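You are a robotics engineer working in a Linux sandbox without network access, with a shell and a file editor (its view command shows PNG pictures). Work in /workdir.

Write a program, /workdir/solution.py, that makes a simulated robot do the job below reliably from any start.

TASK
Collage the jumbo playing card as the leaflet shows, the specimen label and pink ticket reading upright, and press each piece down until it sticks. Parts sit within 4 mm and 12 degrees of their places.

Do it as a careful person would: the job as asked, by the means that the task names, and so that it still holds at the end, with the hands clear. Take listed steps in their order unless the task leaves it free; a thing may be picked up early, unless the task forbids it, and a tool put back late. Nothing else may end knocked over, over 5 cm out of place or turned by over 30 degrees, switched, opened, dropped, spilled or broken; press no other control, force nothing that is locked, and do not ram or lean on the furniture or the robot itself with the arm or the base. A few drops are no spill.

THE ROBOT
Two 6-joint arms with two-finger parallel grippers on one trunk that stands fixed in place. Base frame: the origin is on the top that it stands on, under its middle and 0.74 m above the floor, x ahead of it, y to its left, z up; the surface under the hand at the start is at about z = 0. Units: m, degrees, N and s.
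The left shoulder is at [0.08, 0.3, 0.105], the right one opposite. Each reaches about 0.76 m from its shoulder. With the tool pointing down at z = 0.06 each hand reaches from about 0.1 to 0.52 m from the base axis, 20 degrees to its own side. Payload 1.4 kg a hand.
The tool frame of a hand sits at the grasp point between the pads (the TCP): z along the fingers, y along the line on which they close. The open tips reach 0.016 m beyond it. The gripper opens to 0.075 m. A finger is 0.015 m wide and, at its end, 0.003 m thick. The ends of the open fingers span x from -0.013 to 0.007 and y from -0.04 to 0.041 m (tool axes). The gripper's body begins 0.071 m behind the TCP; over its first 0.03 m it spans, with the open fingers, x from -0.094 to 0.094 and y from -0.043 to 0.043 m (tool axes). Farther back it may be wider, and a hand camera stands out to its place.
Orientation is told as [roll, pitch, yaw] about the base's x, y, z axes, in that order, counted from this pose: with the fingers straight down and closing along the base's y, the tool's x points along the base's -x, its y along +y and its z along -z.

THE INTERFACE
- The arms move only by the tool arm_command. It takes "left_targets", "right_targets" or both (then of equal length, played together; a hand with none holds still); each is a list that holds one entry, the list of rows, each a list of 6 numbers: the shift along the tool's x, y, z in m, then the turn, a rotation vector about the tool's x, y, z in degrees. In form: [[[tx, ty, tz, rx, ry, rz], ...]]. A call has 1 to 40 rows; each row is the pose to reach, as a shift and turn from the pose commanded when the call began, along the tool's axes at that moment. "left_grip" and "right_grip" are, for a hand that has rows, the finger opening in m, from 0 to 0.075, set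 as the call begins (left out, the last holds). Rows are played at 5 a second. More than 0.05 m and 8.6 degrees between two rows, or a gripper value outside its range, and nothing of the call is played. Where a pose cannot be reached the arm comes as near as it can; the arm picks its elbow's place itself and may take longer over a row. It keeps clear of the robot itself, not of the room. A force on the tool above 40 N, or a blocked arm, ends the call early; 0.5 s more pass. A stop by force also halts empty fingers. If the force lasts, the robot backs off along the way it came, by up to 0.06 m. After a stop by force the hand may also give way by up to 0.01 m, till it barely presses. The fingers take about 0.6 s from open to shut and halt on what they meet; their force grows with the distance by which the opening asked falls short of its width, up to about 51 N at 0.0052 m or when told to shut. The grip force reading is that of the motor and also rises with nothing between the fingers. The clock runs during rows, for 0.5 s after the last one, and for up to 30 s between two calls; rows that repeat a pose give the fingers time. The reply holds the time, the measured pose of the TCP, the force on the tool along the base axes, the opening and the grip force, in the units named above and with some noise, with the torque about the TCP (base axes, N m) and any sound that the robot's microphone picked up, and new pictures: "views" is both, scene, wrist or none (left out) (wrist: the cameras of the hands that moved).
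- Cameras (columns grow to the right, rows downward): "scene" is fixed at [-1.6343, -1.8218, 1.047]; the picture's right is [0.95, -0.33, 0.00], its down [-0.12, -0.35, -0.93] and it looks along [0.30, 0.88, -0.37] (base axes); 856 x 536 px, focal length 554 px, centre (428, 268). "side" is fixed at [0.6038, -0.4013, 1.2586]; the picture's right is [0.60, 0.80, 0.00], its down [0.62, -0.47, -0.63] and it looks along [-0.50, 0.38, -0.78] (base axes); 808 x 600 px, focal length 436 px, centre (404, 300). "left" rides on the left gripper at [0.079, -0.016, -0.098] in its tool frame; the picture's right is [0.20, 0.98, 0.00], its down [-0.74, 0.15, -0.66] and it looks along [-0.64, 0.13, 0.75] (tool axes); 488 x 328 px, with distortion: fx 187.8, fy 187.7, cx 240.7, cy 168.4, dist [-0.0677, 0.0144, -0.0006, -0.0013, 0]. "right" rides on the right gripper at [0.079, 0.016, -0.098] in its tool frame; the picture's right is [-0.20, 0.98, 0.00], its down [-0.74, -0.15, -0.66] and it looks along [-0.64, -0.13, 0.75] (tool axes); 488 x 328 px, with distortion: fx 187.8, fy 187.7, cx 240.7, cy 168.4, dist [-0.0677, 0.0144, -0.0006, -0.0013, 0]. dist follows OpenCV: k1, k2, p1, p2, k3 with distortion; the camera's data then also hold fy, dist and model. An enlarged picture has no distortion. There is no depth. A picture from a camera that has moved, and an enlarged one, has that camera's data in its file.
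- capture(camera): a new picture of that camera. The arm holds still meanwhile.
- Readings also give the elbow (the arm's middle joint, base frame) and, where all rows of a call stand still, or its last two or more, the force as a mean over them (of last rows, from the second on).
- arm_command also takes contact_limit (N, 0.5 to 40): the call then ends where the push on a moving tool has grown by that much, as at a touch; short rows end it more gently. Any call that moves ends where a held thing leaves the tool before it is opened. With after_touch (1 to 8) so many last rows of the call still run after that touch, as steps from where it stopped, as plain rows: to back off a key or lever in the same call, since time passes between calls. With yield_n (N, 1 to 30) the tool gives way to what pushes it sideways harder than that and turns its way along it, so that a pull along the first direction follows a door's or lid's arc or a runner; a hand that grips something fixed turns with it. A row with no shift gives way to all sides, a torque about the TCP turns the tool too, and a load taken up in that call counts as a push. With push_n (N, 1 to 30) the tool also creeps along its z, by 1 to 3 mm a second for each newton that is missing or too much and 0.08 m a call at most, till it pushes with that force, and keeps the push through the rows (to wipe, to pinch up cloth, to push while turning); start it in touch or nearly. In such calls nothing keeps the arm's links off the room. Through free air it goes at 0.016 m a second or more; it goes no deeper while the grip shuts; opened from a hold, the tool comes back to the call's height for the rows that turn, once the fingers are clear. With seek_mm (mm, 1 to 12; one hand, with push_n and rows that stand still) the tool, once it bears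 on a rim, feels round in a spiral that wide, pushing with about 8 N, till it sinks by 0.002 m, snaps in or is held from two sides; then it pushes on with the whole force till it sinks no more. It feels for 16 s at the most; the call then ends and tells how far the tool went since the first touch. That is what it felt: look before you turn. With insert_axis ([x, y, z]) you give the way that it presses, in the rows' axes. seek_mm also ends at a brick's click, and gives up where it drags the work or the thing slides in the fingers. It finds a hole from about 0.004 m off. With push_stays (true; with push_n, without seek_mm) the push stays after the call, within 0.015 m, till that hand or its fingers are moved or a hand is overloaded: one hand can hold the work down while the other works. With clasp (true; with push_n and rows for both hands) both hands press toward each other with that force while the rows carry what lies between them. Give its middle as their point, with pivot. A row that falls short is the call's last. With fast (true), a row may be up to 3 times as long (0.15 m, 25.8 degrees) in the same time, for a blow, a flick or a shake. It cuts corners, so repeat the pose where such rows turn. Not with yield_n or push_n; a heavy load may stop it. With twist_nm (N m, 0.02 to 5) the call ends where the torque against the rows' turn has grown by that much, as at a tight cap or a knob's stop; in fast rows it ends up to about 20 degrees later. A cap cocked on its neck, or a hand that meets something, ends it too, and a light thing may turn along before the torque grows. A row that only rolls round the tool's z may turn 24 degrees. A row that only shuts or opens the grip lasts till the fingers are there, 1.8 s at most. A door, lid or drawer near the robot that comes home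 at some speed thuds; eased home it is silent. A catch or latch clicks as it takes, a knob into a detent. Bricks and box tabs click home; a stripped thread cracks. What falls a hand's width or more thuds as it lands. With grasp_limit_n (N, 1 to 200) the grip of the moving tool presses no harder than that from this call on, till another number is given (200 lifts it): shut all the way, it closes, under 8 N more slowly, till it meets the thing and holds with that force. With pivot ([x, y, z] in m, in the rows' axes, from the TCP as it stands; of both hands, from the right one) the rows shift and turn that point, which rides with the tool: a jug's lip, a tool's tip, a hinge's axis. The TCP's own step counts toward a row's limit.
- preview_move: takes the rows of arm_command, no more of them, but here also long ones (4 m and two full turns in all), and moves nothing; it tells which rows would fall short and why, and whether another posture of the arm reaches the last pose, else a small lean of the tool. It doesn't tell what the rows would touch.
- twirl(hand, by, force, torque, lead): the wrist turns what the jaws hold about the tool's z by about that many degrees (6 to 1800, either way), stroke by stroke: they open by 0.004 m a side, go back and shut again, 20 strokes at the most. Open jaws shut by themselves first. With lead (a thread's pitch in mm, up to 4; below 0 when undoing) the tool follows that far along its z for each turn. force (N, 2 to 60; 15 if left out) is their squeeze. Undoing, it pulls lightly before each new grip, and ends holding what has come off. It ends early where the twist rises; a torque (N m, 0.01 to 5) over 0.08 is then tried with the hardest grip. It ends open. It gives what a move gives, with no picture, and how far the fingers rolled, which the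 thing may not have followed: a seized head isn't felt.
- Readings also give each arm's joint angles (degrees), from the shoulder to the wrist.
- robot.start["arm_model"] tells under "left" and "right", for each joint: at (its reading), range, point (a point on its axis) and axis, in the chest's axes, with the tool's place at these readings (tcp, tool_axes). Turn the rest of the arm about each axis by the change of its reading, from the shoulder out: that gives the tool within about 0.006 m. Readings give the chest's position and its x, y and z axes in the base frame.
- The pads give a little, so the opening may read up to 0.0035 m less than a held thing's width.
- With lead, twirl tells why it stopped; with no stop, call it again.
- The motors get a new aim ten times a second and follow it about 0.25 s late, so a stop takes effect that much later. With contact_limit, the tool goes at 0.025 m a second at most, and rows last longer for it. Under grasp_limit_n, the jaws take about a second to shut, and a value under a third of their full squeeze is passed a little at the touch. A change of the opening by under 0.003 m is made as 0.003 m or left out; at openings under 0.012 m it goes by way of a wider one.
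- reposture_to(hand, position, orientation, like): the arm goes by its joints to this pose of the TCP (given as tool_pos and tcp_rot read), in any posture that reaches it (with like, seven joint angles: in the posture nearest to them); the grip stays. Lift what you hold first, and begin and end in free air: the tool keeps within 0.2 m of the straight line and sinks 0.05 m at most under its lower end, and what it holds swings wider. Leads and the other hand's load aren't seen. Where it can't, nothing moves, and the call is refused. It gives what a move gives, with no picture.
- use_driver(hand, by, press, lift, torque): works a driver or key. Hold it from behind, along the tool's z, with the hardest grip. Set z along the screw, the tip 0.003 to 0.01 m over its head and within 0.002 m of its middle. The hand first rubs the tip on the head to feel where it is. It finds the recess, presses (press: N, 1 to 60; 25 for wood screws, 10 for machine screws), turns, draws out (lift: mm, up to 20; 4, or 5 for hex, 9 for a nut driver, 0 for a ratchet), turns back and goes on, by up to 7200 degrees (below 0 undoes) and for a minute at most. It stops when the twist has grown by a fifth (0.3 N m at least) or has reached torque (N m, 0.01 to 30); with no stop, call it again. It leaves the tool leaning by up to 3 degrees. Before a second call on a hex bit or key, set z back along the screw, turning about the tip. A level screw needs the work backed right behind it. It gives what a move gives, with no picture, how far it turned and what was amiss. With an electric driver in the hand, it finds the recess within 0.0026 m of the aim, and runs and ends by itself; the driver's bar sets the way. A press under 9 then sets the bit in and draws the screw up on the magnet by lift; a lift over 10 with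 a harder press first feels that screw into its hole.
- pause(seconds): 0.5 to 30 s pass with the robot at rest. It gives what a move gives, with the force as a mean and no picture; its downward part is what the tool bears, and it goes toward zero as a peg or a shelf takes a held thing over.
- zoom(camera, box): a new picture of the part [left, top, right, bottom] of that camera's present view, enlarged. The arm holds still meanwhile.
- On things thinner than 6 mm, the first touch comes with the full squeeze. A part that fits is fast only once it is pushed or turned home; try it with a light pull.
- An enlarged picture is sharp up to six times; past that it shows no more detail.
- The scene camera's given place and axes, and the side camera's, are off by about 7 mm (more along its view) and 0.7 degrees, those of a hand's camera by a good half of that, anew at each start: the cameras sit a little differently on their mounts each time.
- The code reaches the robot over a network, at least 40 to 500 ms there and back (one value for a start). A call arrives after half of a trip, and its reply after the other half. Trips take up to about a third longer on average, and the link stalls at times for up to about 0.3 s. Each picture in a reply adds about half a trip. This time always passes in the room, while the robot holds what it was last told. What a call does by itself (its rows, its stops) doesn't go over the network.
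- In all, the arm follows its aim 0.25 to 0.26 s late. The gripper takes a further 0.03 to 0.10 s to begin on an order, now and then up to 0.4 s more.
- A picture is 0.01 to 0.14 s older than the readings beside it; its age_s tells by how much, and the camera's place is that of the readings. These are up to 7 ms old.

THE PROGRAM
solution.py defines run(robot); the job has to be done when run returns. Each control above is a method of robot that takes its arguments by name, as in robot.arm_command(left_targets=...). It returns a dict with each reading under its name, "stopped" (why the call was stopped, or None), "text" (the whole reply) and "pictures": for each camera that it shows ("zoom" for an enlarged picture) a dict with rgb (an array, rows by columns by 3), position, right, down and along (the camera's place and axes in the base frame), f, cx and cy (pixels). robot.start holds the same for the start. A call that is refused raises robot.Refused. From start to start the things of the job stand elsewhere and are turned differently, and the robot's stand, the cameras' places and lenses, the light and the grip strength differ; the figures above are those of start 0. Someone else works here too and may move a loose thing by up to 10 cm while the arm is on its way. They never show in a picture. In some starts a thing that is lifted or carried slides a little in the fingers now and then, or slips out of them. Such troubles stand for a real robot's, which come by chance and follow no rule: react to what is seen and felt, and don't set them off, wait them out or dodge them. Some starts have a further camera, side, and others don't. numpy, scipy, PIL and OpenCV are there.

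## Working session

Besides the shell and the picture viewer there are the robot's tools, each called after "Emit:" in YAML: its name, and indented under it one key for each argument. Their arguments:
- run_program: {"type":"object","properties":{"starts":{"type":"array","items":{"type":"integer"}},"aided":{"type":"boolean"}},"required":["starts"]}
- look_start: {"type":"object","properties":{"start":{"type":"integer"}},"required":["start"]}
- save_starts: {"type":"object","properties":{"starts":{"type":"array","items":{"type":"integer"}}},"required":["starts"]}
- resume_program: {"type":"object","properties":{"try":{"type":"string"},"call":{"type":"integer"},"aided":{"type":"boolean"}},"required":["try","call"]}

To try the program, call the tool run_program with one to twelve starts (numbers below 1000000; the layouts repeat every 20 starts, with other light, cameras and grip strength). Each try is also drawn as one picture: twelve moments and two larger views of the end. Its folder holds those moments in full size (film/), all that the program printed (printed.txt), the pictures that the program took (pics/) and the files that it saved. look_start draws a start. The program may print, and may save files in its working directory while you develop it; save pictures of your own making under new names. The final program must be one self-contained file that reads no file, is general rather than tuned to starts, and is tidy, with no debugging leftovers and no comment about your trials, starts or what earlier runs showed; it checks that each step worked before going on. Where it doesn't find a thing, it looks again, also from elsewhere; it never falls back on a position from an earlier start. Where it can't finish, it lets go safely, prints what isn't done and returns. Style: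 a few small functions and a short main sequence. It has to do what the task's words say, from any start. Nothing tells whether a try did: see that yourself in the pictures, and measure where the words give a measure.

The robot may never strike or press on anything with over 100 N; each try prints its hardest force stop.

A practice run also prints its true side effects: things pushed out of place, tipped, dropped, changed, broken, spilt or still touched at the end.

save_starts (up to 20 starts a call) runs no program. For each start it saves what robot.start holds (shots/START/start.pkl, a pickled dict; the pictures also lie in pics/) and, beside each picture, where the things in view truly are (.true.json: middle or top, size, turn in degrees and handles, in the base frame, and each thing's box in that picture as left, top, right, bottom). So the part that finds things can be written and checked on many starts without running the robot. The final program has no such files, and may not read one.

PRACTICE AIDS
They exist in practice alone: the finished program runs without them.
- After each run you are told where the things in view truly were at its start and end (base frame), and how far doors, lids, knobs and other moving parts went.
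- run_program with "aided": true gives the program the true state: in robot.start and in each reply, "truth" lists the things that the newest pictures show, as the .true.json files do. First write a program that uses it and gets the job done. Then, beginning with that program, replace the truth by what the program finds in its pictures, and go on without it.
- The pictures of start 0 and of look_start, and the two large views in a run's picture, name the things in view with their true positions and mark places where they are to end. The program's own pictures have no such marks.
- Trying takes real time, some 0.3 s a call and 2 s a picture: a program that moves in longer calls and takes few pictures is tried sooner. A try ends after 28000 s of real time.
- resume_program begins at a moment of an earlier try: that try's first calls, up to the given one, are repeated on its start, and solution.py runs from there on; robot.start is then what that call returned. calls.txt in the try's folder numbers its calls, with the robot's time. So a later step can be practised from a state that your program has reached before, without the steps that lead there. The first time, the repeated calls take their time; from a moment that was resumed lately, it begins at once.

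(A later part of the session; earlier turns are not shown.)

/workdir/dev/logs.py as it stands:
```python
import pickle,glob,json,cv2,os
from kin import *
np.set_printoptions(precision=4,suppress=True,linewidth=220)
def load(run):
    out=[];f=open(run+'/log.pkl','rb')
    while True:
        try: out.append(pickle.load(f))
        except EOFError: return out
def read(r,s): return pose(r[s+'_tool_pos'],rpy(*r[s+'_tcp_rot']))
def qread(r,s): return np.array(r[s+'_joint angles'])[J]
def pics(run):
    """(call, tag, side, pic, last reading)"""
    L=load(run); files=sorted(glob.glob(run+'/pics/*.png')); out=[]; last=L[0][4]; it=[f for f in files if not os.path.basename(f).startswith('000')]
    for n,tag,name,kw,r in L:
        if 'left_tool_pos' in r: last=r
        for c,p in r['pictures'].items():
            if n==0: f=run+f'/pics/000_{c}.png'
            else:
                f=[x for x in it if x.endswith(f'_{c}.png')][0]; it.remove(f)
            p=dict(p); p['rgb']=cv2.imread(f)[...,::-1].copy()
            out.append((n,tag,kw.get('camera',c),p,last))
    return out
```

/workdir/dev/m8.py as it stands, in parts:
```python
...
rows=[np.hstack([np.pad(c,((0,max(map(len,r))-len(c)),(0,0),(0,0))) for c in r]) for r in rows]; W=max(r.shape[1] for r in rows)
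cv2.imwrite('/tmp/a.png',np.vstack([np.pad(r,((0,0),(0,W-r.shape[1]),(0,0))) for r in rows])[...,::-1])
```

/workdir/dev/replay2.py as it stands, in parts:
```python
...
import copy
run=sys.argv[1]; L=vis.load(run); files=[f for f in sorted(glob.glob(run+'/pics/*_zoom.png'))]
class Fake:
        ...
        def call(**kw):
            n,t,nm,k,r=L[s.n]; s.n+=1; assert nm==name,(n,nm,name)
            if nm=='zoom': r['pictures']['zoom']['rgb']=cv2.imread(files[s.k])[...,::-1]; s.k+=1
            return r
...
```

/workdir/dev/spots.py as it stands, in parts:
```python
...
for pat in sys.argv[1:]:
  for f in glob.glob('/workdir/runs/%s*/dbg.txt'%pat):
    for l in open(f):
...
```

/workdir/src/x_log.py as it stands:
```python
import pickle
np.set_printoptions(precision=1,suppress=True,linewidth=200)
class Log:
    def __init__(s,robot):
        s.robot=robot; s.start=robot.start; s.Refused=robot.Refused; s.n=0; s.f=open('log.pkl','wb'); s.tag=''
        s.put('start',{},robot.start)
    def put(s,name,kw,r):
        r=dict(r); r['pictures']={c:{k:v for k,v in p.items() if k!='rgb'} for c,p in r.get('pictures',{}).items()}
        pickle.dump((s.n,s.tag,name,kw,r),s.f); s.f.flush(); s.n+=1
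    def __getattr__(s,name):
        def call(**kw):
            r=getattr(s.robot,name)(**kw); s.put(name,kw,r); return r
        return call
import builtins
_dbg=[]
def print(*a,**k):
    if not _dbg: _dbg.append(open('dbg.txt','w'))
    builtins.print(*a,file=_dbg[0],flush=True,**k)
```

Emit:
run_program:
  starts: [0,11]

```text
start 0: the program ran to its end; ended at 896 s after 616 calls; force stops 0; side effects: none; picture: runs/024_start0/film.png
truly, at the start (base frame, m): sky panel middle [0.435, 0.16, 0.02], turned -90.0 degrees; blue script strip middle [0.435, 0.25, 0.02], turned -90.0 degrees; lace border middle [0.265, 0.185, 0.02], turned -90.0 degrees; specimen label middle [0.33, 0.16, 0.02], turned -90.0 degrees; pink ticket middle [0.33, 0.24, 0.02], turned -90.0 degrees; finch cutout middle [0.45, -0.104, 0.02], turned -90.0 degrees; large cornflower middle [0.45, -0.185, 0.02], turned -90.0 degrees; leaf cutout middle [0.265, -0.175, 0.02], turned -90.0 degrees; bird number label middle [0.29, 0.3, 0.02], turned 0.0 degrees; wing cutout middle [0.36, -0.105, 0.02], turned -70.0 degrees; small white flower middle [0.36, -0.175, 0.02], turned -90.0 degrees; yellow flower center middle [0.36, -0.24, 0.02], turned -90.0 degrees; king of clubs card middle [0.365, 0.02, 0.011], turned -90.0 degrees; collage project board middle [0.365, 0.02, 0.009], turned -90.0 degrees; collage leaflet middle [0.629, 0.03, 0.133], turned -90.0 degrees
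truly, at the end (base frame, m): sky panel middle [0.378, 0.013, 0.014], turned -91.0 degrees; blue script strip middle [0.37, 0.053, 0.014], turned -90.0 degrees; lace border middle [0.31, 0.021, 0.014], turned -90.0 degrees; specimen label middle [0.327, 0.042, 0.014], turned -90.0 degrees; pink ticket middle [0.326, 0.007, 0.014], turned -91.0 degrees; finch cutout middle [0.45, -0.104, 0.02], turned -90.0 degrees; large cornflower middle [0.45, -0.185, 0.02], turned -90.0 degrees; leaf cutout middle [0.326, -0.015, 0.016], turned -96.0 degrees; bird number label middle [0.29, 0.3, 0.02], turned 0.0 degrees; small white flower middle [0.36, -0.175, 0.02], turned -90.0 degrees; yellow flower center middle [0.36, -0.24, 0.02], turned -90.0 degrees; king of clubs card middle [0.365, 0.02, 0.011], turned -90.0 degrees; collage project board middle [0.365, 0.02, 0.009], turned -90.0 degrees

start 11: the program ran to its end; ended at 1041 s after 689 calls; force stops 0; side effects: none; picture: runs/024_start11/film.png
truly, at the start (base frame, m): sky panel middle [0.385, 0.16, 0.02], turned -90.0 degrees; blue script strip middle [0.385, 0.25, 0.02], turned -90.0 degrees; lace border middle [0.215, 0.185, 0.02], turned -90.0 degrees; finch cutout middle [0.4, -0.104, 0.02], turned -90.0 degrees; large cornflower middle [0.4, -0.185, 0.02], turned -90.0 degrees; small white flower middle [0.31, -0.175, 0.02], turned -90.0 degrees; king of clubs card middle [0.315, 0.02, 0.011], turned -90.0 degrees; collage project board middle [0.315, 0.02, 0.009], turned -90.0 degrees; collage leaflet middle [0.585, 0.02, 0.133], turned -90.0 degrees
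truly, at the end (base frame, m): sky panel middle [0.328, 0.012, 0.014], turned -90.0 degrees; blue script strip middle [0.321, 0.051, 0.014], turned -90.0 degrees; lace border middle [0.261, 0.02, 0.014], turned -90.0 degrees; large cornflower middle [0.396, -0.159, 0.012], turned -101.0 degrees; small white flower middle [0.31, -0.175, 0.02], turned -90.0 degrees; yellow flower center middle [0.31, -0.24, 0.02], turned -90.0 degrees; collage project board middle [0.315, 0.02, 0.009], turned -90.0 degrees; king of clubs card middle [0.315, 0.02, 0.011], turned -90.0 degrees
```

```bash
cd /workdir; for r in runs/024*; do echo $r; grep -vE "both|pick gap|press |loose|grip " $r/dbg.txt | cut -c1-130 | head -90; done
```

```text
runs/024_start0
mount left [-3.2  2.6 -1.7] 0.98
  spot playing card 0.59 0.97 [360.6  21.    2.3] -90.9 2.7
card left [364.4  22.5   0. ] -90.93454029011727 error [ 2.3 -1.4 -0. ]
mount right [ 2.7  2.  -0.5] 0.97
  spot playing card 0.54 0.97 [365.7   3.4  -3.1] -90.7 4.4
card right [371.    7.8   0. ] -90.7305883236224 error [ 0.2 -4.4 -0. ]
  spot sky panel 0.72 0.37 [432.5 159.    8.9] -89.2 2.0
  spot lace border 0.90 0.98 [263.4 186.    9.8] -91.0 0.5
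  spot script strip 0.85 0.97 [435.1 248.1   9.1] -91.0 0.3
  spot pink ticket 0.76 0.99 [329.4 239.8   9.9] -91.0 0.5
  spot specimen label 0.85 0.99 [327.9 159.8   9.4] -91.1 0.2
  spot cornflower 0.44 0.16 [460.5 160.6   9. ] -31.0 0.8
  spot finch 0.46 0.19 [444.4 179.3  11.9] 16.7 6.0
  spot wing 0.42 0.02 [385.6 167.9   8.3] 10.0 2.8
  spot number label 0.63 0.97 [290.3 300.5  10.5] -1.0 0.3
  spot white flower 0.49 0.16 [463.9 157.5   9.2] 18.7 1.2
  spot sky panel 0.60 0.02 [ 454.3 -222.8    9.3] -9.1 0.8
  spot leaf 0.97 0.97 [ 264.6 -182.2   12.1] -90.8 4.4
  spot leaf 0.95 0.98 [ 265.6 -112.     9.3] -90.2 3.0
  spot cornflower 0.86 0.98 [ 449.2 -194.3   10.8] -90.6 0.6
  spot finch 0.63 0.94 [ 452.9 -113.     7.8] -90.4 0.4
  spot wing 0.59 0.99 [ 360.8 -113.3    9.7] -70.6 0.3
  spot white flower 0.70 0.66 [ 361.5 -183.6    7.9] -90.8 0.7
  spot yellow centre 0.65 0.95 [ 359.4 -248.5   10.7] -90.5 0.9
  spot sky panel 0.93 0.97 [433.6 160.7   8.3] -90.9 0.4
  spot white flower 0.44 0.11 [506.  280.7   9.7] -154.9 3.3
sky panel left [ 0.  0. 90.] call 40
DROPPED at [-56.9  38.7  31.2] call 52
TROUBLE sky panel slip
CUT None t: 104.6
left_tool_pos: [0.4011, 0.0807, 0.1079]
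left_tcp_rot: [-1.7, 1.7, -1.2]
left_wrist_force: [-2.6, 2.0, -1.7]
left_torque: [-0.01, 0.01, 0.01]
left_width: 0.0
left_gripper_force: 0.1
left_joint angles: [28.9, 42.7, 0.0, 50.3, 87.8, 87.7, 27.7]
left_elbow: [0.2339, 0.204, 0.299]
left hand out of reach, approached as far as the arm can: row 5 (row 5: joint 4 at its end (1 is at the shoulder); short by 0.007 
right_tool_pos: [0.3007, -0.442, 0.1182]
right_tcp_rot: [1.4, 3.8, -0.2]
right_wrist_force: [0.6, -0.5, -0.4]
right_torque: [-0.04, 0.01, -0.01]
right_width: 0.0749
right_gripper_force: 0.0
right_joint angles: [-26.3, 13.7, 0.0, 91.4, 78.8, 90.4, -26.0]
right_elbow: [0.1341, -0.3369, 0.3612]
left joints allow a turn about the tool's z of: [10.0, -90.0]
chest position: [-0.0, 0.0001, 0.105]
chest axes: [[1.0, 0.0, 0.0], [0.0, 1.0, 0.0], [0.0, 0.0, 1.0]]
  spot sky panel 0.93 0.98 [402.8  78.9   3. ] -91.2 3.2
sky panel left [ 0.  0. 90.] call 60
   CHECK sky panel [-0.9  0.1 -0.2] [-0.  -0.1 -0.2]
   CHECK sky panel [-0.9  0.1 -0.2] [-0.  -0.2 -0.2]
lace border left [0. 0. 0.] call 101
   CHECK lace border [-0.2 -1.  -0.1] [-0.  -0.2 -0.2]
   CHECK lace border [-0.3 -1.  -0. ] [-0.1 -0.1 -0.2]
script strip left [ 0.  0. 90.] call 142
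   CHECK script strip [-0.9  0.1 -0.4] [ 0.  -0.1  0.3]
   CHECK script strip [-0.9 -0.1 -0.2] [-0.1 -0.   0.3]
pink ticket left [ 0.  0. 90.] call 171
DROPPED at [ -9.8 -40.1  29.8] call 185
TROUBLE pink ticket slip
  spot pink ticket 0.64 0.99 [324.   32.3   4.4] -91.6 0.3
pink ticket left [ 0.  0. 90.] call 193
   CHECK pink ticket [-0.2  0.3 -0. ] [-0.1 -0.  -0.2]
   CHECK pink ticket [-0.2  0.3 -0.1] [-0.1 -0.  -0.1]
specimen label left [ 0.  0. 90.] call 223
DROPPED at [-79.2 -38.6  29.2] call 237
TROUBLE specimen label slip
  spot specimen label 0.90 0.99 [327.4 102.1   2.2] -92.0 1.4
specimen label left [ 0.  0. 90.] call 245
TROUBLE specimen label the hand does not get to it
specimen label left [ 0.  0. 90.] call 296
   CHECK specimen label [-0.3  0.7  0.2] [-0.1 -0.1  0.2]
   CHECK specimen label [-0.3  0.7  0.1] [-0.1 -0.   0.2]
leaf right [  9.4  -0.  179.8] call 336
DROPPED at [ 34.1 -38.8  31.9] call 350
TROUBLE leaf slip
  spot leaf 0.83 0.98 [331.1 -24.9   7.5] -97.5 10.5
leaf right [  9.4  -0.  179.8] call 358
TROUBLE leaf the hand does not get to it
leaf right [  9.4  -0.  179.8] call 408
TROUBLE leaf the hand does not get to it
leaf right [  9.4  -0.  179.8] call 459
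TROUBLE leaf the hand does not get to it
leaf right [  9.4  -0.  179.8] call 510
TROUBLE leaf the hand does not get to it
leaf right [  9.4  -0.  179.8] call 562
TROUBLE leaf the hand does not get to it
runs/024_start11
mount left [2.4 4.3 3. ] 0.96
  spot playing card 0.60 0.97 [314.6  25.9   3.7] -92.6 1.3
card left [316.2  24.9   0. ] -92.58533631047979 error [ 0.1 -1.3  0. ]
mount right [ 7.6 -0.8 -5.2] 0.96
  spot playing card 0.59 0.97 [316.8   7.    1.4] -90.5 3.0
card right [320.2  10.2   0. ] -90.5429445912014 error [ 0.3 -3.  -0. ]
  spot sky panel 0.69 0.06 [392.3 189.6  16.8] 170.7 9.3
  spot lace border 0.87 0.99 [214.3 190.1   8.4] -92.8 0.4
  spot script strip 0.80 0.98 [387.5 246.7   8.3] -92.9 0.3
  spot pink ticket 0.72 0.99 [281.9 241.8   8.7] -92.8 0.5
  spot specimen label 0.85 0.99 [277.9 161.9   8.1] -93.0 0.2
  spot cornflower 0.45 0.15 [400.6 148.6   8.4] 122.3 2.1
  spot finch 0.46 0.20 [407.7 175.3   9.3] 26.0 2.0
  spot wing 0.40 0.06 [328.3 162.6   5.6] 94.6 1.2
  spot number label 0.59 0.97 [244.9 303.7   9.2] -2.7 0.3
  spot white flower 0.51 0.20 [411.1 161.5   9.2] 53.7 2.8
  spot sky panel 0.58 0.03 [ 395.  -223.7    8.7] -26.3 0.4
  spot leaf 0.97 0.98 [ 216.8 -112.7    6.6] -89.8 4.9
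  spot leaf 0.95 0.97 [ 216.1 -183.3   10.5] -90.8 10.5
  spot cornflower 0.90 0.98 [ 400.9 -194.4    9.1] -90.3 0.7
  spot finch 0.88 0.98 [ 402.1 -113.5    7.7] -90.9 1.0
  spot white flower 0.90 0.95 [ 311.2 -184.     9. ] -90.4 0.7
  spot yellow centre 0.66 0.96 [ 311.1 -249.3    9.3] -90.3 1.0
  spot sky panel 0.92 0.97 [382.8 161.8   7.2] -92.7 0.4
sky panel left [ 0.  0. 90.] call 38
DROPPED at [-57.5  33.6  29.3] call 55
TROUBLE sky panel slip
  spot sky panel 0.92 0.98 [351.4  83.5   2.7] -92.8 3.2
sky panel left [ 0.  0. 90.] call 63
   CHECK sky panel [-0.6 -0.9 -0.1] [-0.1 -0.2 -0.1]
   CHECK sky panel [-0.6 -0.9 -0. ] [-0.1 -0.3 -0.1]
lace border left [0. 0. 0.] call 104
   CHECK lace border [-0.2 -0.3  0.1] [ 0.  -0.1  0. ]
   CHECK lace border [-0.2 -0.3  0.1] [-0.1 -0.1  0. ]
script strip left [ 0.  0. 90.] call 150
   CHECK script strip [ 0.1  0.1 -0.3] [ 0.1 -0.1  0.2]
   CHECK script strip [ 0.1  0.  -0.2] [-0.  -0.1  0.2]
pink ticket left [ 0.  0. 90.] call 181
DROPPED at [ -9.2 -39.1  31.9] call 195
TROUBLE pink ticket slip
  spot pink ticket 0.48 0.99 [274.8  33.7   4.7] -93.3 0.5
pink ticket left [ 0.  0. 90.] call 203
   CHECK pink ticket [0.8 0.1 0.1] [ 0.   0.  -0.1]
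   CHECK pink ticket [0.8 0.1 0.1] [-0.1 -0.  -0.1]
specimen label left [ 0.  0. 90.] call 231
DROPPED at [-80.4 -40.   31. ] call 243
TROUBLE specimen label slip
  spot specimen label 0.85 0.99 [278.9 102.6   1.2] -93.8 1.3
specimen label left [ 0.  0. 90.] call 251
   CHECK specimen label [-0.5 -0.4  0.2] [-0.1 -0.   0.2]
   CHECK specimen label [-0.5 -0.4  0.1] [-0.  -0.   0.2]
leaf right [  0.   0. 180.] call 291
DROPPED at [ 21.9 -37.4  30.9] call 308
TROUBLE leaf slip
  spot leaf 0.82 0.98 [280.9 -10.5  11.1] -97.2 5.9
leaf right [  0.   0. 180.] call 316
   CHECK leaf [-1.6  0.1  0.4] [-0.  -0.  -0.1]
   CHECK leaf [-1.5  0.1  0.5] [-0.1 -0.  -0.1]
leaf right [  0.   0. 180.] call 355
   CHECK leaf [-0.7 -0.7  0.3] [-0.   0.2  0. ]
   CHECK leaf [-0.5 -0.7  0.7] [-0.1 -0.1 -0. ]
cornflower right [ 0.  0. 90.] call 404
DROPPED at [184.4  73.1  25. ] call 416
TROUBLE cornflower slip
  spot cornflower 0.89 0.98 [ 394.2 -171.9    3.9] -90.3 20.6
cornflower right [ 0.  0. 54.] call 424
TROUBLE cornflower the hand does not get to it
cornflower right [ 0.  0. 72.] call 475
TROUBLE cornflower the hand does not get to it
cornflower right [ 0.  0. 90.] call 528
TROUBLE cornflower the hand does not get to it
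cornflower right [ 0.  0. 90.] call 582
TROUBLE cornflower the hand does not get to it
cornflower right [ 0.  0. 90.] call 633
TROUBLE cornflower the hand does not get to it
```

```bash
cd /workdir; grep -n "call 358" -A8 runs/024_start0/dbg.txt | cut -c1-120;  grep -n "call 424" -A8 runs/024_start11/dbg.txt | cut -c1-120; cat > dev/zi.py <<'E'
# zi.py RUN call... : picture index of the first zoom at/after each call -> contact sheet
import sys,glob,cv2,numpy as np
from logs import load
ims=[]
for spec in sys.argv[1:]:
    run,calls=spec.split(':'); run=glob.glob('/workdir/runs/%s'%run)[0]; L=load(run); Z=[n for n,t,nm,k,r in L if nm=='zoom']; fs=sorted(glob.glob(run+'/pics/*_zoom.png'),key=lambda f:int(f.split('/')[-1].split('_')[0]))
    for c in calls.split(','):
        i=min(np.searchsorted(Z,int(c)),len(Z)-1); im=cv2.resize(cv2.imread(fs[i]),(488,327)); cv2.putText(im,'%s call %d'%(run.split('/')[-1],Z[i]),(4,14),0,0.5,(0,0,255),1); ims.append(im)
while len(ims)%3: ims.append(ims[0]*0)
cv2.imwrite('/tmp/a.png',np.vstack([np.hstack(ims[i:i+3]) for i in range(0,len(ims),3)]))
E
cd dev; python zi.py 024_start0:15,32,357,385 024_start11:423,450
```

```text
183:leaf right [  9.4  -0.  179.8] call 358
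184-   loose 0.98 [329.  -24.    6.7] -97.7 tilt 11.9 moved [-2.1  0.9 -0.8]
185-   loose 0.97 [329.5 -24.    4.9] -97.8 tilt 11.9 moved [ 0.6  0.  -1.8]
186-   pick gap [ 0.6  0.  -7.9]
187-   loose 0.97 [329.9 -23.5   4.6] -97.9 tilt 11.9 moved [ 0.3  0.5 -0.4]
188-   pick gap [ 0.8  0.8 -2.3]
189-   loose 0.97 [330.  -23.3   4.4] -98.0 tilt 12.0 moved [ 0.2  0.1 -0.2]
190-   pick gap [ 0.8  0.8 -2.3]
191-   loose 0.97 [329.8 -23.1   4.4] -98.0 tilt 12.0 moved [-0.2  0.2  0.1]
194:cornflower right [ 0.  0. 54.] call 424
195-   loose 0.97 [ 394.5 -180.6    9. ] -89.2 tilt 20.8 moved [ 0.3 -8.7  5.1]
196-   loose 0.98 [ 393.8 -180.2    8.7] -89.1 tilt 20.9 moved [-0.7  0.4 -0.3]
197-   pick gap [-0.7  0.3 -8.7]
198-   loose 0.98 [ 394.3 -178.7    8. ] -89.9 tilt 20.7 moved [ 0.4  1.6 -0.7]
199-   pick gap [ 0.1  1.7 -3.5]
200-   loose 0.97 [ 394.6 -177.9    7.5] -91.1 tilt 20.2 moved [ 0.4  0.8 -0.5]
201-   pick gap [ 0.8  2.2 -3.9]
202-   loose 0.97 [ 395.  -176.5    7.1] -92.3 tilt 19.5 moved [ 0.3  1.4 -0.4]
```

```bash
cd /workdir/src; wc -l *.py mk.sh; cat mk.sh; cat a_geom.py; cat c_kit.py
```

```text
   64 a_geom.py
  184 b_arm.py
   57 c_kit.py
  264 d_vis.py
  315 e_job.py
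   18 x_log.py
   15 x_t1.py
   11 x_t2.py
   12 x_t3.py
   21 x_t4.py
   30 x_t5.py
    9 x_t6.py
   16 x_t7.py
   18 x_t8.py
  188 z_atlas.py
    1 mk.sh
 1223 total
cd /workdir/src; cat a_geom.py c_kit.py d_vis.py b_arm.py e_job.py z_atlas.py > ../dev/S.py; cat a_geom.py c_kit.py d_vis.py b_arm.py e_job.py x_log.py "$@" z_atlas.py > ../solution.py; python -c "import ast;ast.parse(open('../solution.py').read())"
import base64
import contextlib
import copy
import itertools

import cv2
import numpy as np
from numpy.linalg import inv, norm
from scipy.optimize import least_squares
from scipy.spatial.transform import Rotation

MM = 0.001
DEG = np.pi / 180
CORNERS = np.array([(1, 1, 0), (-1, 1, 0), (-1, -1, 0), (1, -1, 0)])


class Trouble(Exception):
    """A step did not work."""


def pose(shift=(0, 0, 0), turn=(0, 0, 0)):
    """A 4 x 4 pose from a shift and a rotation vector."""
    T = np.eye(4)
    T[:3, :3] = cv2.Rodrigues(np.array(turn, float))[0]
    T[:3, 3] = shift
    return T


def flat(x=0.0, y=0.0, z=0.0, yaw=0.0):
    return pose((x, y, z), (0, 0, yaw))


def turn_of(T):
    return Rotation.from_matrix(T[:3, :3]).as_rotvec()


def yaw_of(T):
    return np.arctan2(T[1, 0] - T[0, 1], T[0, 0] + T[1, 1])


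def tilt_of(T):
    return np.arccos(np.clip(T[2, 2], -1, 1))


def apply(T, points):
    return points @ T[:3, :3].T + T[:3, 3]


def raised(T, height):
    return flat(z=height) @ T


def laid_flat(T):
    return flat(*T[:3, 3], yaw_of(T))


def offset(T, goal):
    """The shift and the turn, in base axes, that take T to the goal."""
    return np.r_[goal[:3, 3] - T[:3, 3], turn_of(goal @ inv(T))]


def turned(T, turn, about):
    """T turned by a rotation vector in base axes about a point."""
    return pose(about) @ pose(turn=turn) @ pose(-about) @ T


THICK = 4 * MM
PRINT_RIM = 2 * MM
ANY_WAY = range(0, 180, 18)
BIRD = [(-15.2, -13), (-9.2, -0.6), (-8, 3.5), (-5.1, 6.7), (1.7, 9), (3.1, 13.2), (5.9, 15.7), (9.4, 16.1),
        (13.4, 14.1), (15.4, 10), (15, 6.3), (13, 3.5), (13.4, -1), (12.2, -5.9), (8.2, -10), (2.9, -11.6),
        (-4.1, -11), (-12.4, -15.7)]

# The kit in the leaflet's order, in mm and degrees: name, shape, size, places on the card (right, up, turn),
# layer, the lines along which the fingers may close on it, and in how many turns the leaflet draws it alike.
KIT = [
    ("playing card", "box", (85, 124), [(0, 0, 0)], 0, [], 1),
    ("sky panel", "box", (56, 84), [(8, 13, 0)], 1, [0], 1),
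    ("lace border", "box", (80, 12), [(0, -54, 0)], 1, [90], 2),
    ("script strip", "box", (15, 69), [(-31.5, 5.5, 0)], 1, [0], 1),
    ("pink ticket", "box", (26, 13), [(13.5, -39, 0)], 1, [0, 90], 1),
    ("specimen label", "box", (34, 13), [(-21, -39, 0)], 1, [0, 90], 1),
    ("leaf", "almond", (25, 12), [(-6, -22.1, -8), (22, -22.1, 8)], 2, [90], 2),
    ("cornflower", "round", (33, 33), [(8, 1.6, 0)], 2, ANY_WAY, 20),
    ("finch", "bird", (31, 32), [(8.3, 37, 0)], 2, [132, 46], 1),
    ("wing", "almond", (20, 12), [(9, 35.5, 40)], 3, [90], 2),
    ("number label", "box", (38, 12), [(-31.6, 17.1, 90)], 2, [90], 2),
    ("white flower", "round", (23, 23), [(8, 1.6, 0)], 3, ANY_WAY, 14),
    ("yellow centre", "round", (13, 13), [(8, 1.6, 0)], 4, ANY_WAY, 20),
]


class Part:
    """A flat part. Its frame lies in the middle of its top: x to the print's right, y to the print's top."""

    def __init__(self, name, shape, size, place, layer, grips, alike, art):
        self.name, self.grips, self.alike, self.art = name, grips, alike, art
        self.size = np.array(size) * MM
        self.scale = art.shape[1] / (self.size[0] + 2 * PRINT_RIM)
        self.place = flat(place[0] * MM, place[1] * MM, layer * THICK, place[2] * DEG)
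        around = np.linspace(0, 2 * np.pi, 40, endpoint=False)
        outline = {"box": CORNERS[:, :2] * self.size / 2,
                   "round": np.c_[np.cos(around), np.sin(around)] * self.size / 2,
                   "almond": np.c_[np.cos(around), np.sin(around) * abs(np.sin(around)) ** 0.45] * self.size / 2,
                   "bird": np.array(BIRD) * MM}[shape]
        self.outline = np.c_[outline, np.zeros(len(outline))]
        self.solid = np.vstack([self.outline, self.outline - (0, 0, THICK)])
        self.radius = norm(outline, axis=1).max()
        self.pose = self.last = None

    def lose(self, T):
        """Forgets where the part lies, but not where it was last."""
        self.pose, self.last = None, T[:3, 3]


def unpack_kit():
    parts = []
    for (name, shape, size, places, *rest), text in zip(KIT, PRINTS.split("\n\n")):
        art = cv2.imdecode(np.frombuffer(base64.b64decode(text), np.uint8), cv2.IMREAD_COLOR)[..., ::-1]
        parts += [Part(name, shape, size, place, *rest, art.astype(np.float32)) for place in places]
    return parts
```

```bash
cd /workdir/src; cat b_arm.py
```

```text
DOWN = pose(turn=(0, np.pi, 0))
# The hand frame lies between the ends of the fingers: z up, y along the closing line.
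HAND = pose((-1 * MM, 0, 16 * MM)) @ DOWN
JOINTS = [0, 1, 3, 4, 5, 6]
WIDE = 0.075
LEAST_ELBOW = 36 * DEG


class Arm:
    """An arm and its camera. Poses are those of the hand frame, with heights counted from the card's face."""

    def __init__(self, robot, side):
        self.robot, self.side = robot, side
        model, chest = robot.start["arm_model"][side], np.array(robot.start["chest position"])
        self.rest = np.array(model["at"])[JOINTS] * DEG
        self.low, self.high = np.array(model["range"])[JOINTS].T * DEG
        self.low[2] = max(self.low[2], LEAST_ELBOW)
        self.points = np.array(model["point"])[JOINTS] + chest
        self.axes = np.array(model["axis"])[JOINTS]
        self.axes /= norm(self.axes, axis=1, keepdims=True)
        self.home = pose(model["tcp"] + chest, turn_of(np.array(model["tool_axes"]).T)) @ HAND
        self.friction = np.array([[0.5, 1.1, 0.7, 0.55, 0.6, 0.6], [0.5, 1.4, 0.8, 0.6, 0.6, 0.6]]) * DEG
        self.error = flat(z=-0.01)
        self.note(robot.start)
        self.aim = self.read()
        self.lens = robot.start["pictures"][side]
        self.given_mount = self.mount = inv(self.aim) @ camera_pose(self.lens)
        self.card, self.taken_at, self.adrift = None, None, False

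    def forward(self, q, error=np.eye(4)):
        """The hand's pose and Jacobian at these joint angles, as read or with an error ahead of the last joint."""
        T, axes, points = np.eye(4), [], []
        for axis, point, angle, before in zip(self.axes, self.points, q - self.rest, [np.eye(4)] * 5 + [error]):
            T = T @ before
            axes.append(T[:3, :3] @ axis)
            points.append(apply(T, point))
            T = T @ turned(np.eye(4), axis * angle, point)
        T = T @ self.home
        return T, np.vstack([np.cross(axes, T[:3, 3] - points).T, np.transpose(axes)])

    def solve(self, goal, error=np.eye(4), q=None):
        """Joint angles for a pose, and how far they keep from their limits."""
        q = self.rest if q is None else q
        for _ in range(30):
            T, J = self.forward(q, error)
            step = np.linalg.solve(J.T @ J + 1e-5 * np.eye(6), J.T @ offset(T, goal))
            q = q + step * min(1, 0.5 / (abs(step).max() + 1e-9))
            if abs(step).max() < 1e-4:
                return q, min(*(q - self.low), *(self.high - q))
        return q, -np.pi

    def room(self, goal):
        return self.solve(goal, self.error)[1]

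    def reach(self, goal):
        """Joint angles for the goal, with the fingers leaning outward where the wrist needs it."""
        across = np.cross(goal[:3, 3] - self.points[0], (0, 0, 1))
        for lean in np.arange(0, 40, 2) * DEG:
            q, room = self.solve(turned(goal, across / norm(across) * lean, goal[:3, 3]), self.error)
            if room > 2 * DEG:
                return q
        raise Trouble("out of reach")

    def read(self):
        turn = Rotation.from_euler("xyz", self.reply[self.side + "_tcp_rot"], degrees=True).as_rotvec()
        return pose(self.reply[self.side + "_tool_pos"], turn) @ DOWN @ HAND

    def note(self, reply):
        self.reply = reply
        self.q = self.solve(self.read(), q=np.array(reply[self.side + "_joint angles"])[JOINTS] * DEG)[0]

    def hand(self):
        return self.forward(self.q, self.error)[0]

    def opening(self):
        return self.reply[self.side + "_width"]

    def play(self, poses, opening=None, **options):
        rows = [np.r_[D[:3, 3], turn_of(D) / DEG] for D in HAND @ inv(self.aim) @ np.array(poses) @ inv(HAND)]
        lead_in = min(int(max(norm(rows[0][:3]) / 0.03, norm(rows[0][3:]) / 7)), 4)
        rows = [*np.linspace(0, rows[0], lead_in + 2)[1:-1], *rows]
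        options[self.side + "_targets"] = [np.array(rows).tolist()]
        if opening is not None:
            options[self.side + "_grip"] = min(opening, WIDE)
        self.note(self.robot.arm_command(**options))
        self.aim = poses[-1]
        if self.reply["stopped"] or "out of reach" in self.reply["text"]:
            print("CUT", self.reply["stopped"], self.reply["text"])  #DEV
            self.adrift = True
            raise Trouble(self.reply["stopped"] or "out of reach")

    def regain(self):
        """After a call was cut short, the aim is not known: rises into free air and takes a new one."""
        for _ in range(6):
            if self.hand()[2, 3] < 60 * MM:
                self.aim = self.read()
                with contextlib.suppress(Trouble):
                    self.play([raised(self.aim, height * MM) for height in range(5, 35, 5)])
        self.aim = self.forward(self.reach(raised(self.hand(), 20 * MM)))[0]
        tool = self.aim @ inv(HAND) @ inv(DOWN)
        angles = Rotation.from_rotvec(turn_of(tool)).as_euler("xyz", degrees=True)
        self.note(self.robot.reposture_to(hand=self.side, position=list(tool[:3, 3]), orientation=list(angles),
                                          like=self.reply[self.side + "_joint angles"]))
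        self.adrift = False

    def grip(self, opening, force=10):
        self.play([self.aim] * 6, opening, grasp_limit_n=force)

    def path(self, goal, pace):
        """Joint angles on the way to the goal, and how far ahead of them each joint's friction needs the aim."""
        end = self.reach(goal)
        way = np.sign(end - self.q) * (abs(end - self.q) > 0.08 * DEG)
        count = max(2, norm(offset(self.hand(), goal)[:3]) / pace + 1, abs(end - self.q).max() / (4 * DEG) + 1)
        return np.linspace(self.q, end, min(int(count), 34) + 1)[1:], way * np.where(way > 0, *self.friction), way

    def go(self, goal, opening=None, pace=20 * MM):
        """Moves through free air and learns the joints' friction from how far they fall short."""
        path, ahead, way = self.path(goal, pace)
        aims = [*path + ahead, path[-1] + ahead, path[-1] + (self.friction[0] - self.friction[1]) / 2]
        self.play([self.forward(q)[0] for q in aims], opening)
        if norm(offset(self.hand(), goal)[:3]) > 22 * MM:
            self.adrift = True
            raise Trouble("the arm is held back")
        short = np.clip((path[-1] - self.q) * way, -0.4 * DEG, 0.4 * DEG)
        self.friction = np.clip(self.friction + 0.3 * short * [way > 0, way < 0], 0, 2 * DEG)

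    def bear_down(self, depth):
        """Aims that far below the hand and holds still. Gives the force with which it is held up."""
        path, ahead, _ = self.path(raised(self.hand(), -depth), 4 * MM)
        self.play([self.forward(q + ahead)[0] for q in [*path] + [path[-1]] * 8])
        return self.reply[self.side + "_wrist_force"][2]

    def is_at(self, goal, slack, clearance=None):
        """Whether the hand is at the goal. With a clearance it may be lower, and must stay once that is used up."""
        gap = offset(self.hand(), goal)
        if clearance and gap[2] > 0:
            if gap[2] > clearance:
                return True
            gap[2] = 0
        return norm(gap[:2]) < slack and abs(gap[2]) < 1.2 * slack and norm(gap[3:]) < 2.5 * DEG

    def settle(self, goal, slack, clearance=None):
        for _ in range(8):
            self.go(goal, pace=6 * MM)
            if self.is_at(goal, slack, clearance):
                break

    def look(self, points=None):
        """A view that holds these points, or else all that the camera sees."""
        size = np.array(self.lens["rgb"].shape[1::-1])
        middle, half = size / 2, size / 2
        if points is not None:
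            rays = apply(inv(self.hand() @ self.mount), points)
            rays = np.clip(rays[:, :2] / rays[:, 2:], -1.5, 1.5)
            spread = np.sum(rays ** 2, axis=1, keepdims=True)
            rays *= 1 + self.lens["dist"][0] * spread + self.lens["dist"][1] * spread ** 2
            pixels = rays * self.lens["f"] + (self.lens["cx"], self.lens["cy"])
            half = half * np.clip((np.ptp(pixels, axis=0) / size).max(), 1 / 6, 1)
            middle = np.clip((pixels.min(0) + pixels.max(0)) / 2, half, size - half)
        picture = self.robot.zoom(camera=self.side, box=[*middle - half, *middle + half])["pictures"]["zoom"]
        self.q = self.solve(camera_pose(picture) @ inv(self.given_mount), q=self.q)[0]
        hand = self.hand()
        return View(picture, hand, self.mount, [apply(hand, solid) for solid in finger_solids(self.opening())])

    def find_mount(self):
        """Fits the camera's true place on the hand to the outline of the open fingers."""
        solids = finger_solids(self.opening())
        view = self.look(apply(self.hand(), np.vstack(solids[::2]) * 1.15))
        mount, share = fit_outline(view, solids, self.given_mount)
        print("mount", self.side, offset(self.given_mount, mount)[:3] * 1e3, round(share, 2))  #DEV
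        if share > 0.7:
            self.mount = mount
        return share > 0.7

    def level(self, card):
        """Corrects the hand's pose so that the card as seen lies level at height 0. Gives that correction."""
        fix = turned(np.eye(4), np.cross(card[:3, 2], (0, 0, 1)), self.hand()[:3, 3])
        fix = raised(fix, -(fix @ card)[2, 3])
        wrist = self.forward(np.r_[self.q[:5], self.rest[5]])[0] @ inv(self.home)
        self.error = inv(wrist) @ fix @ wrist @ self.error
        self.card = fix @ card
        return fix
```

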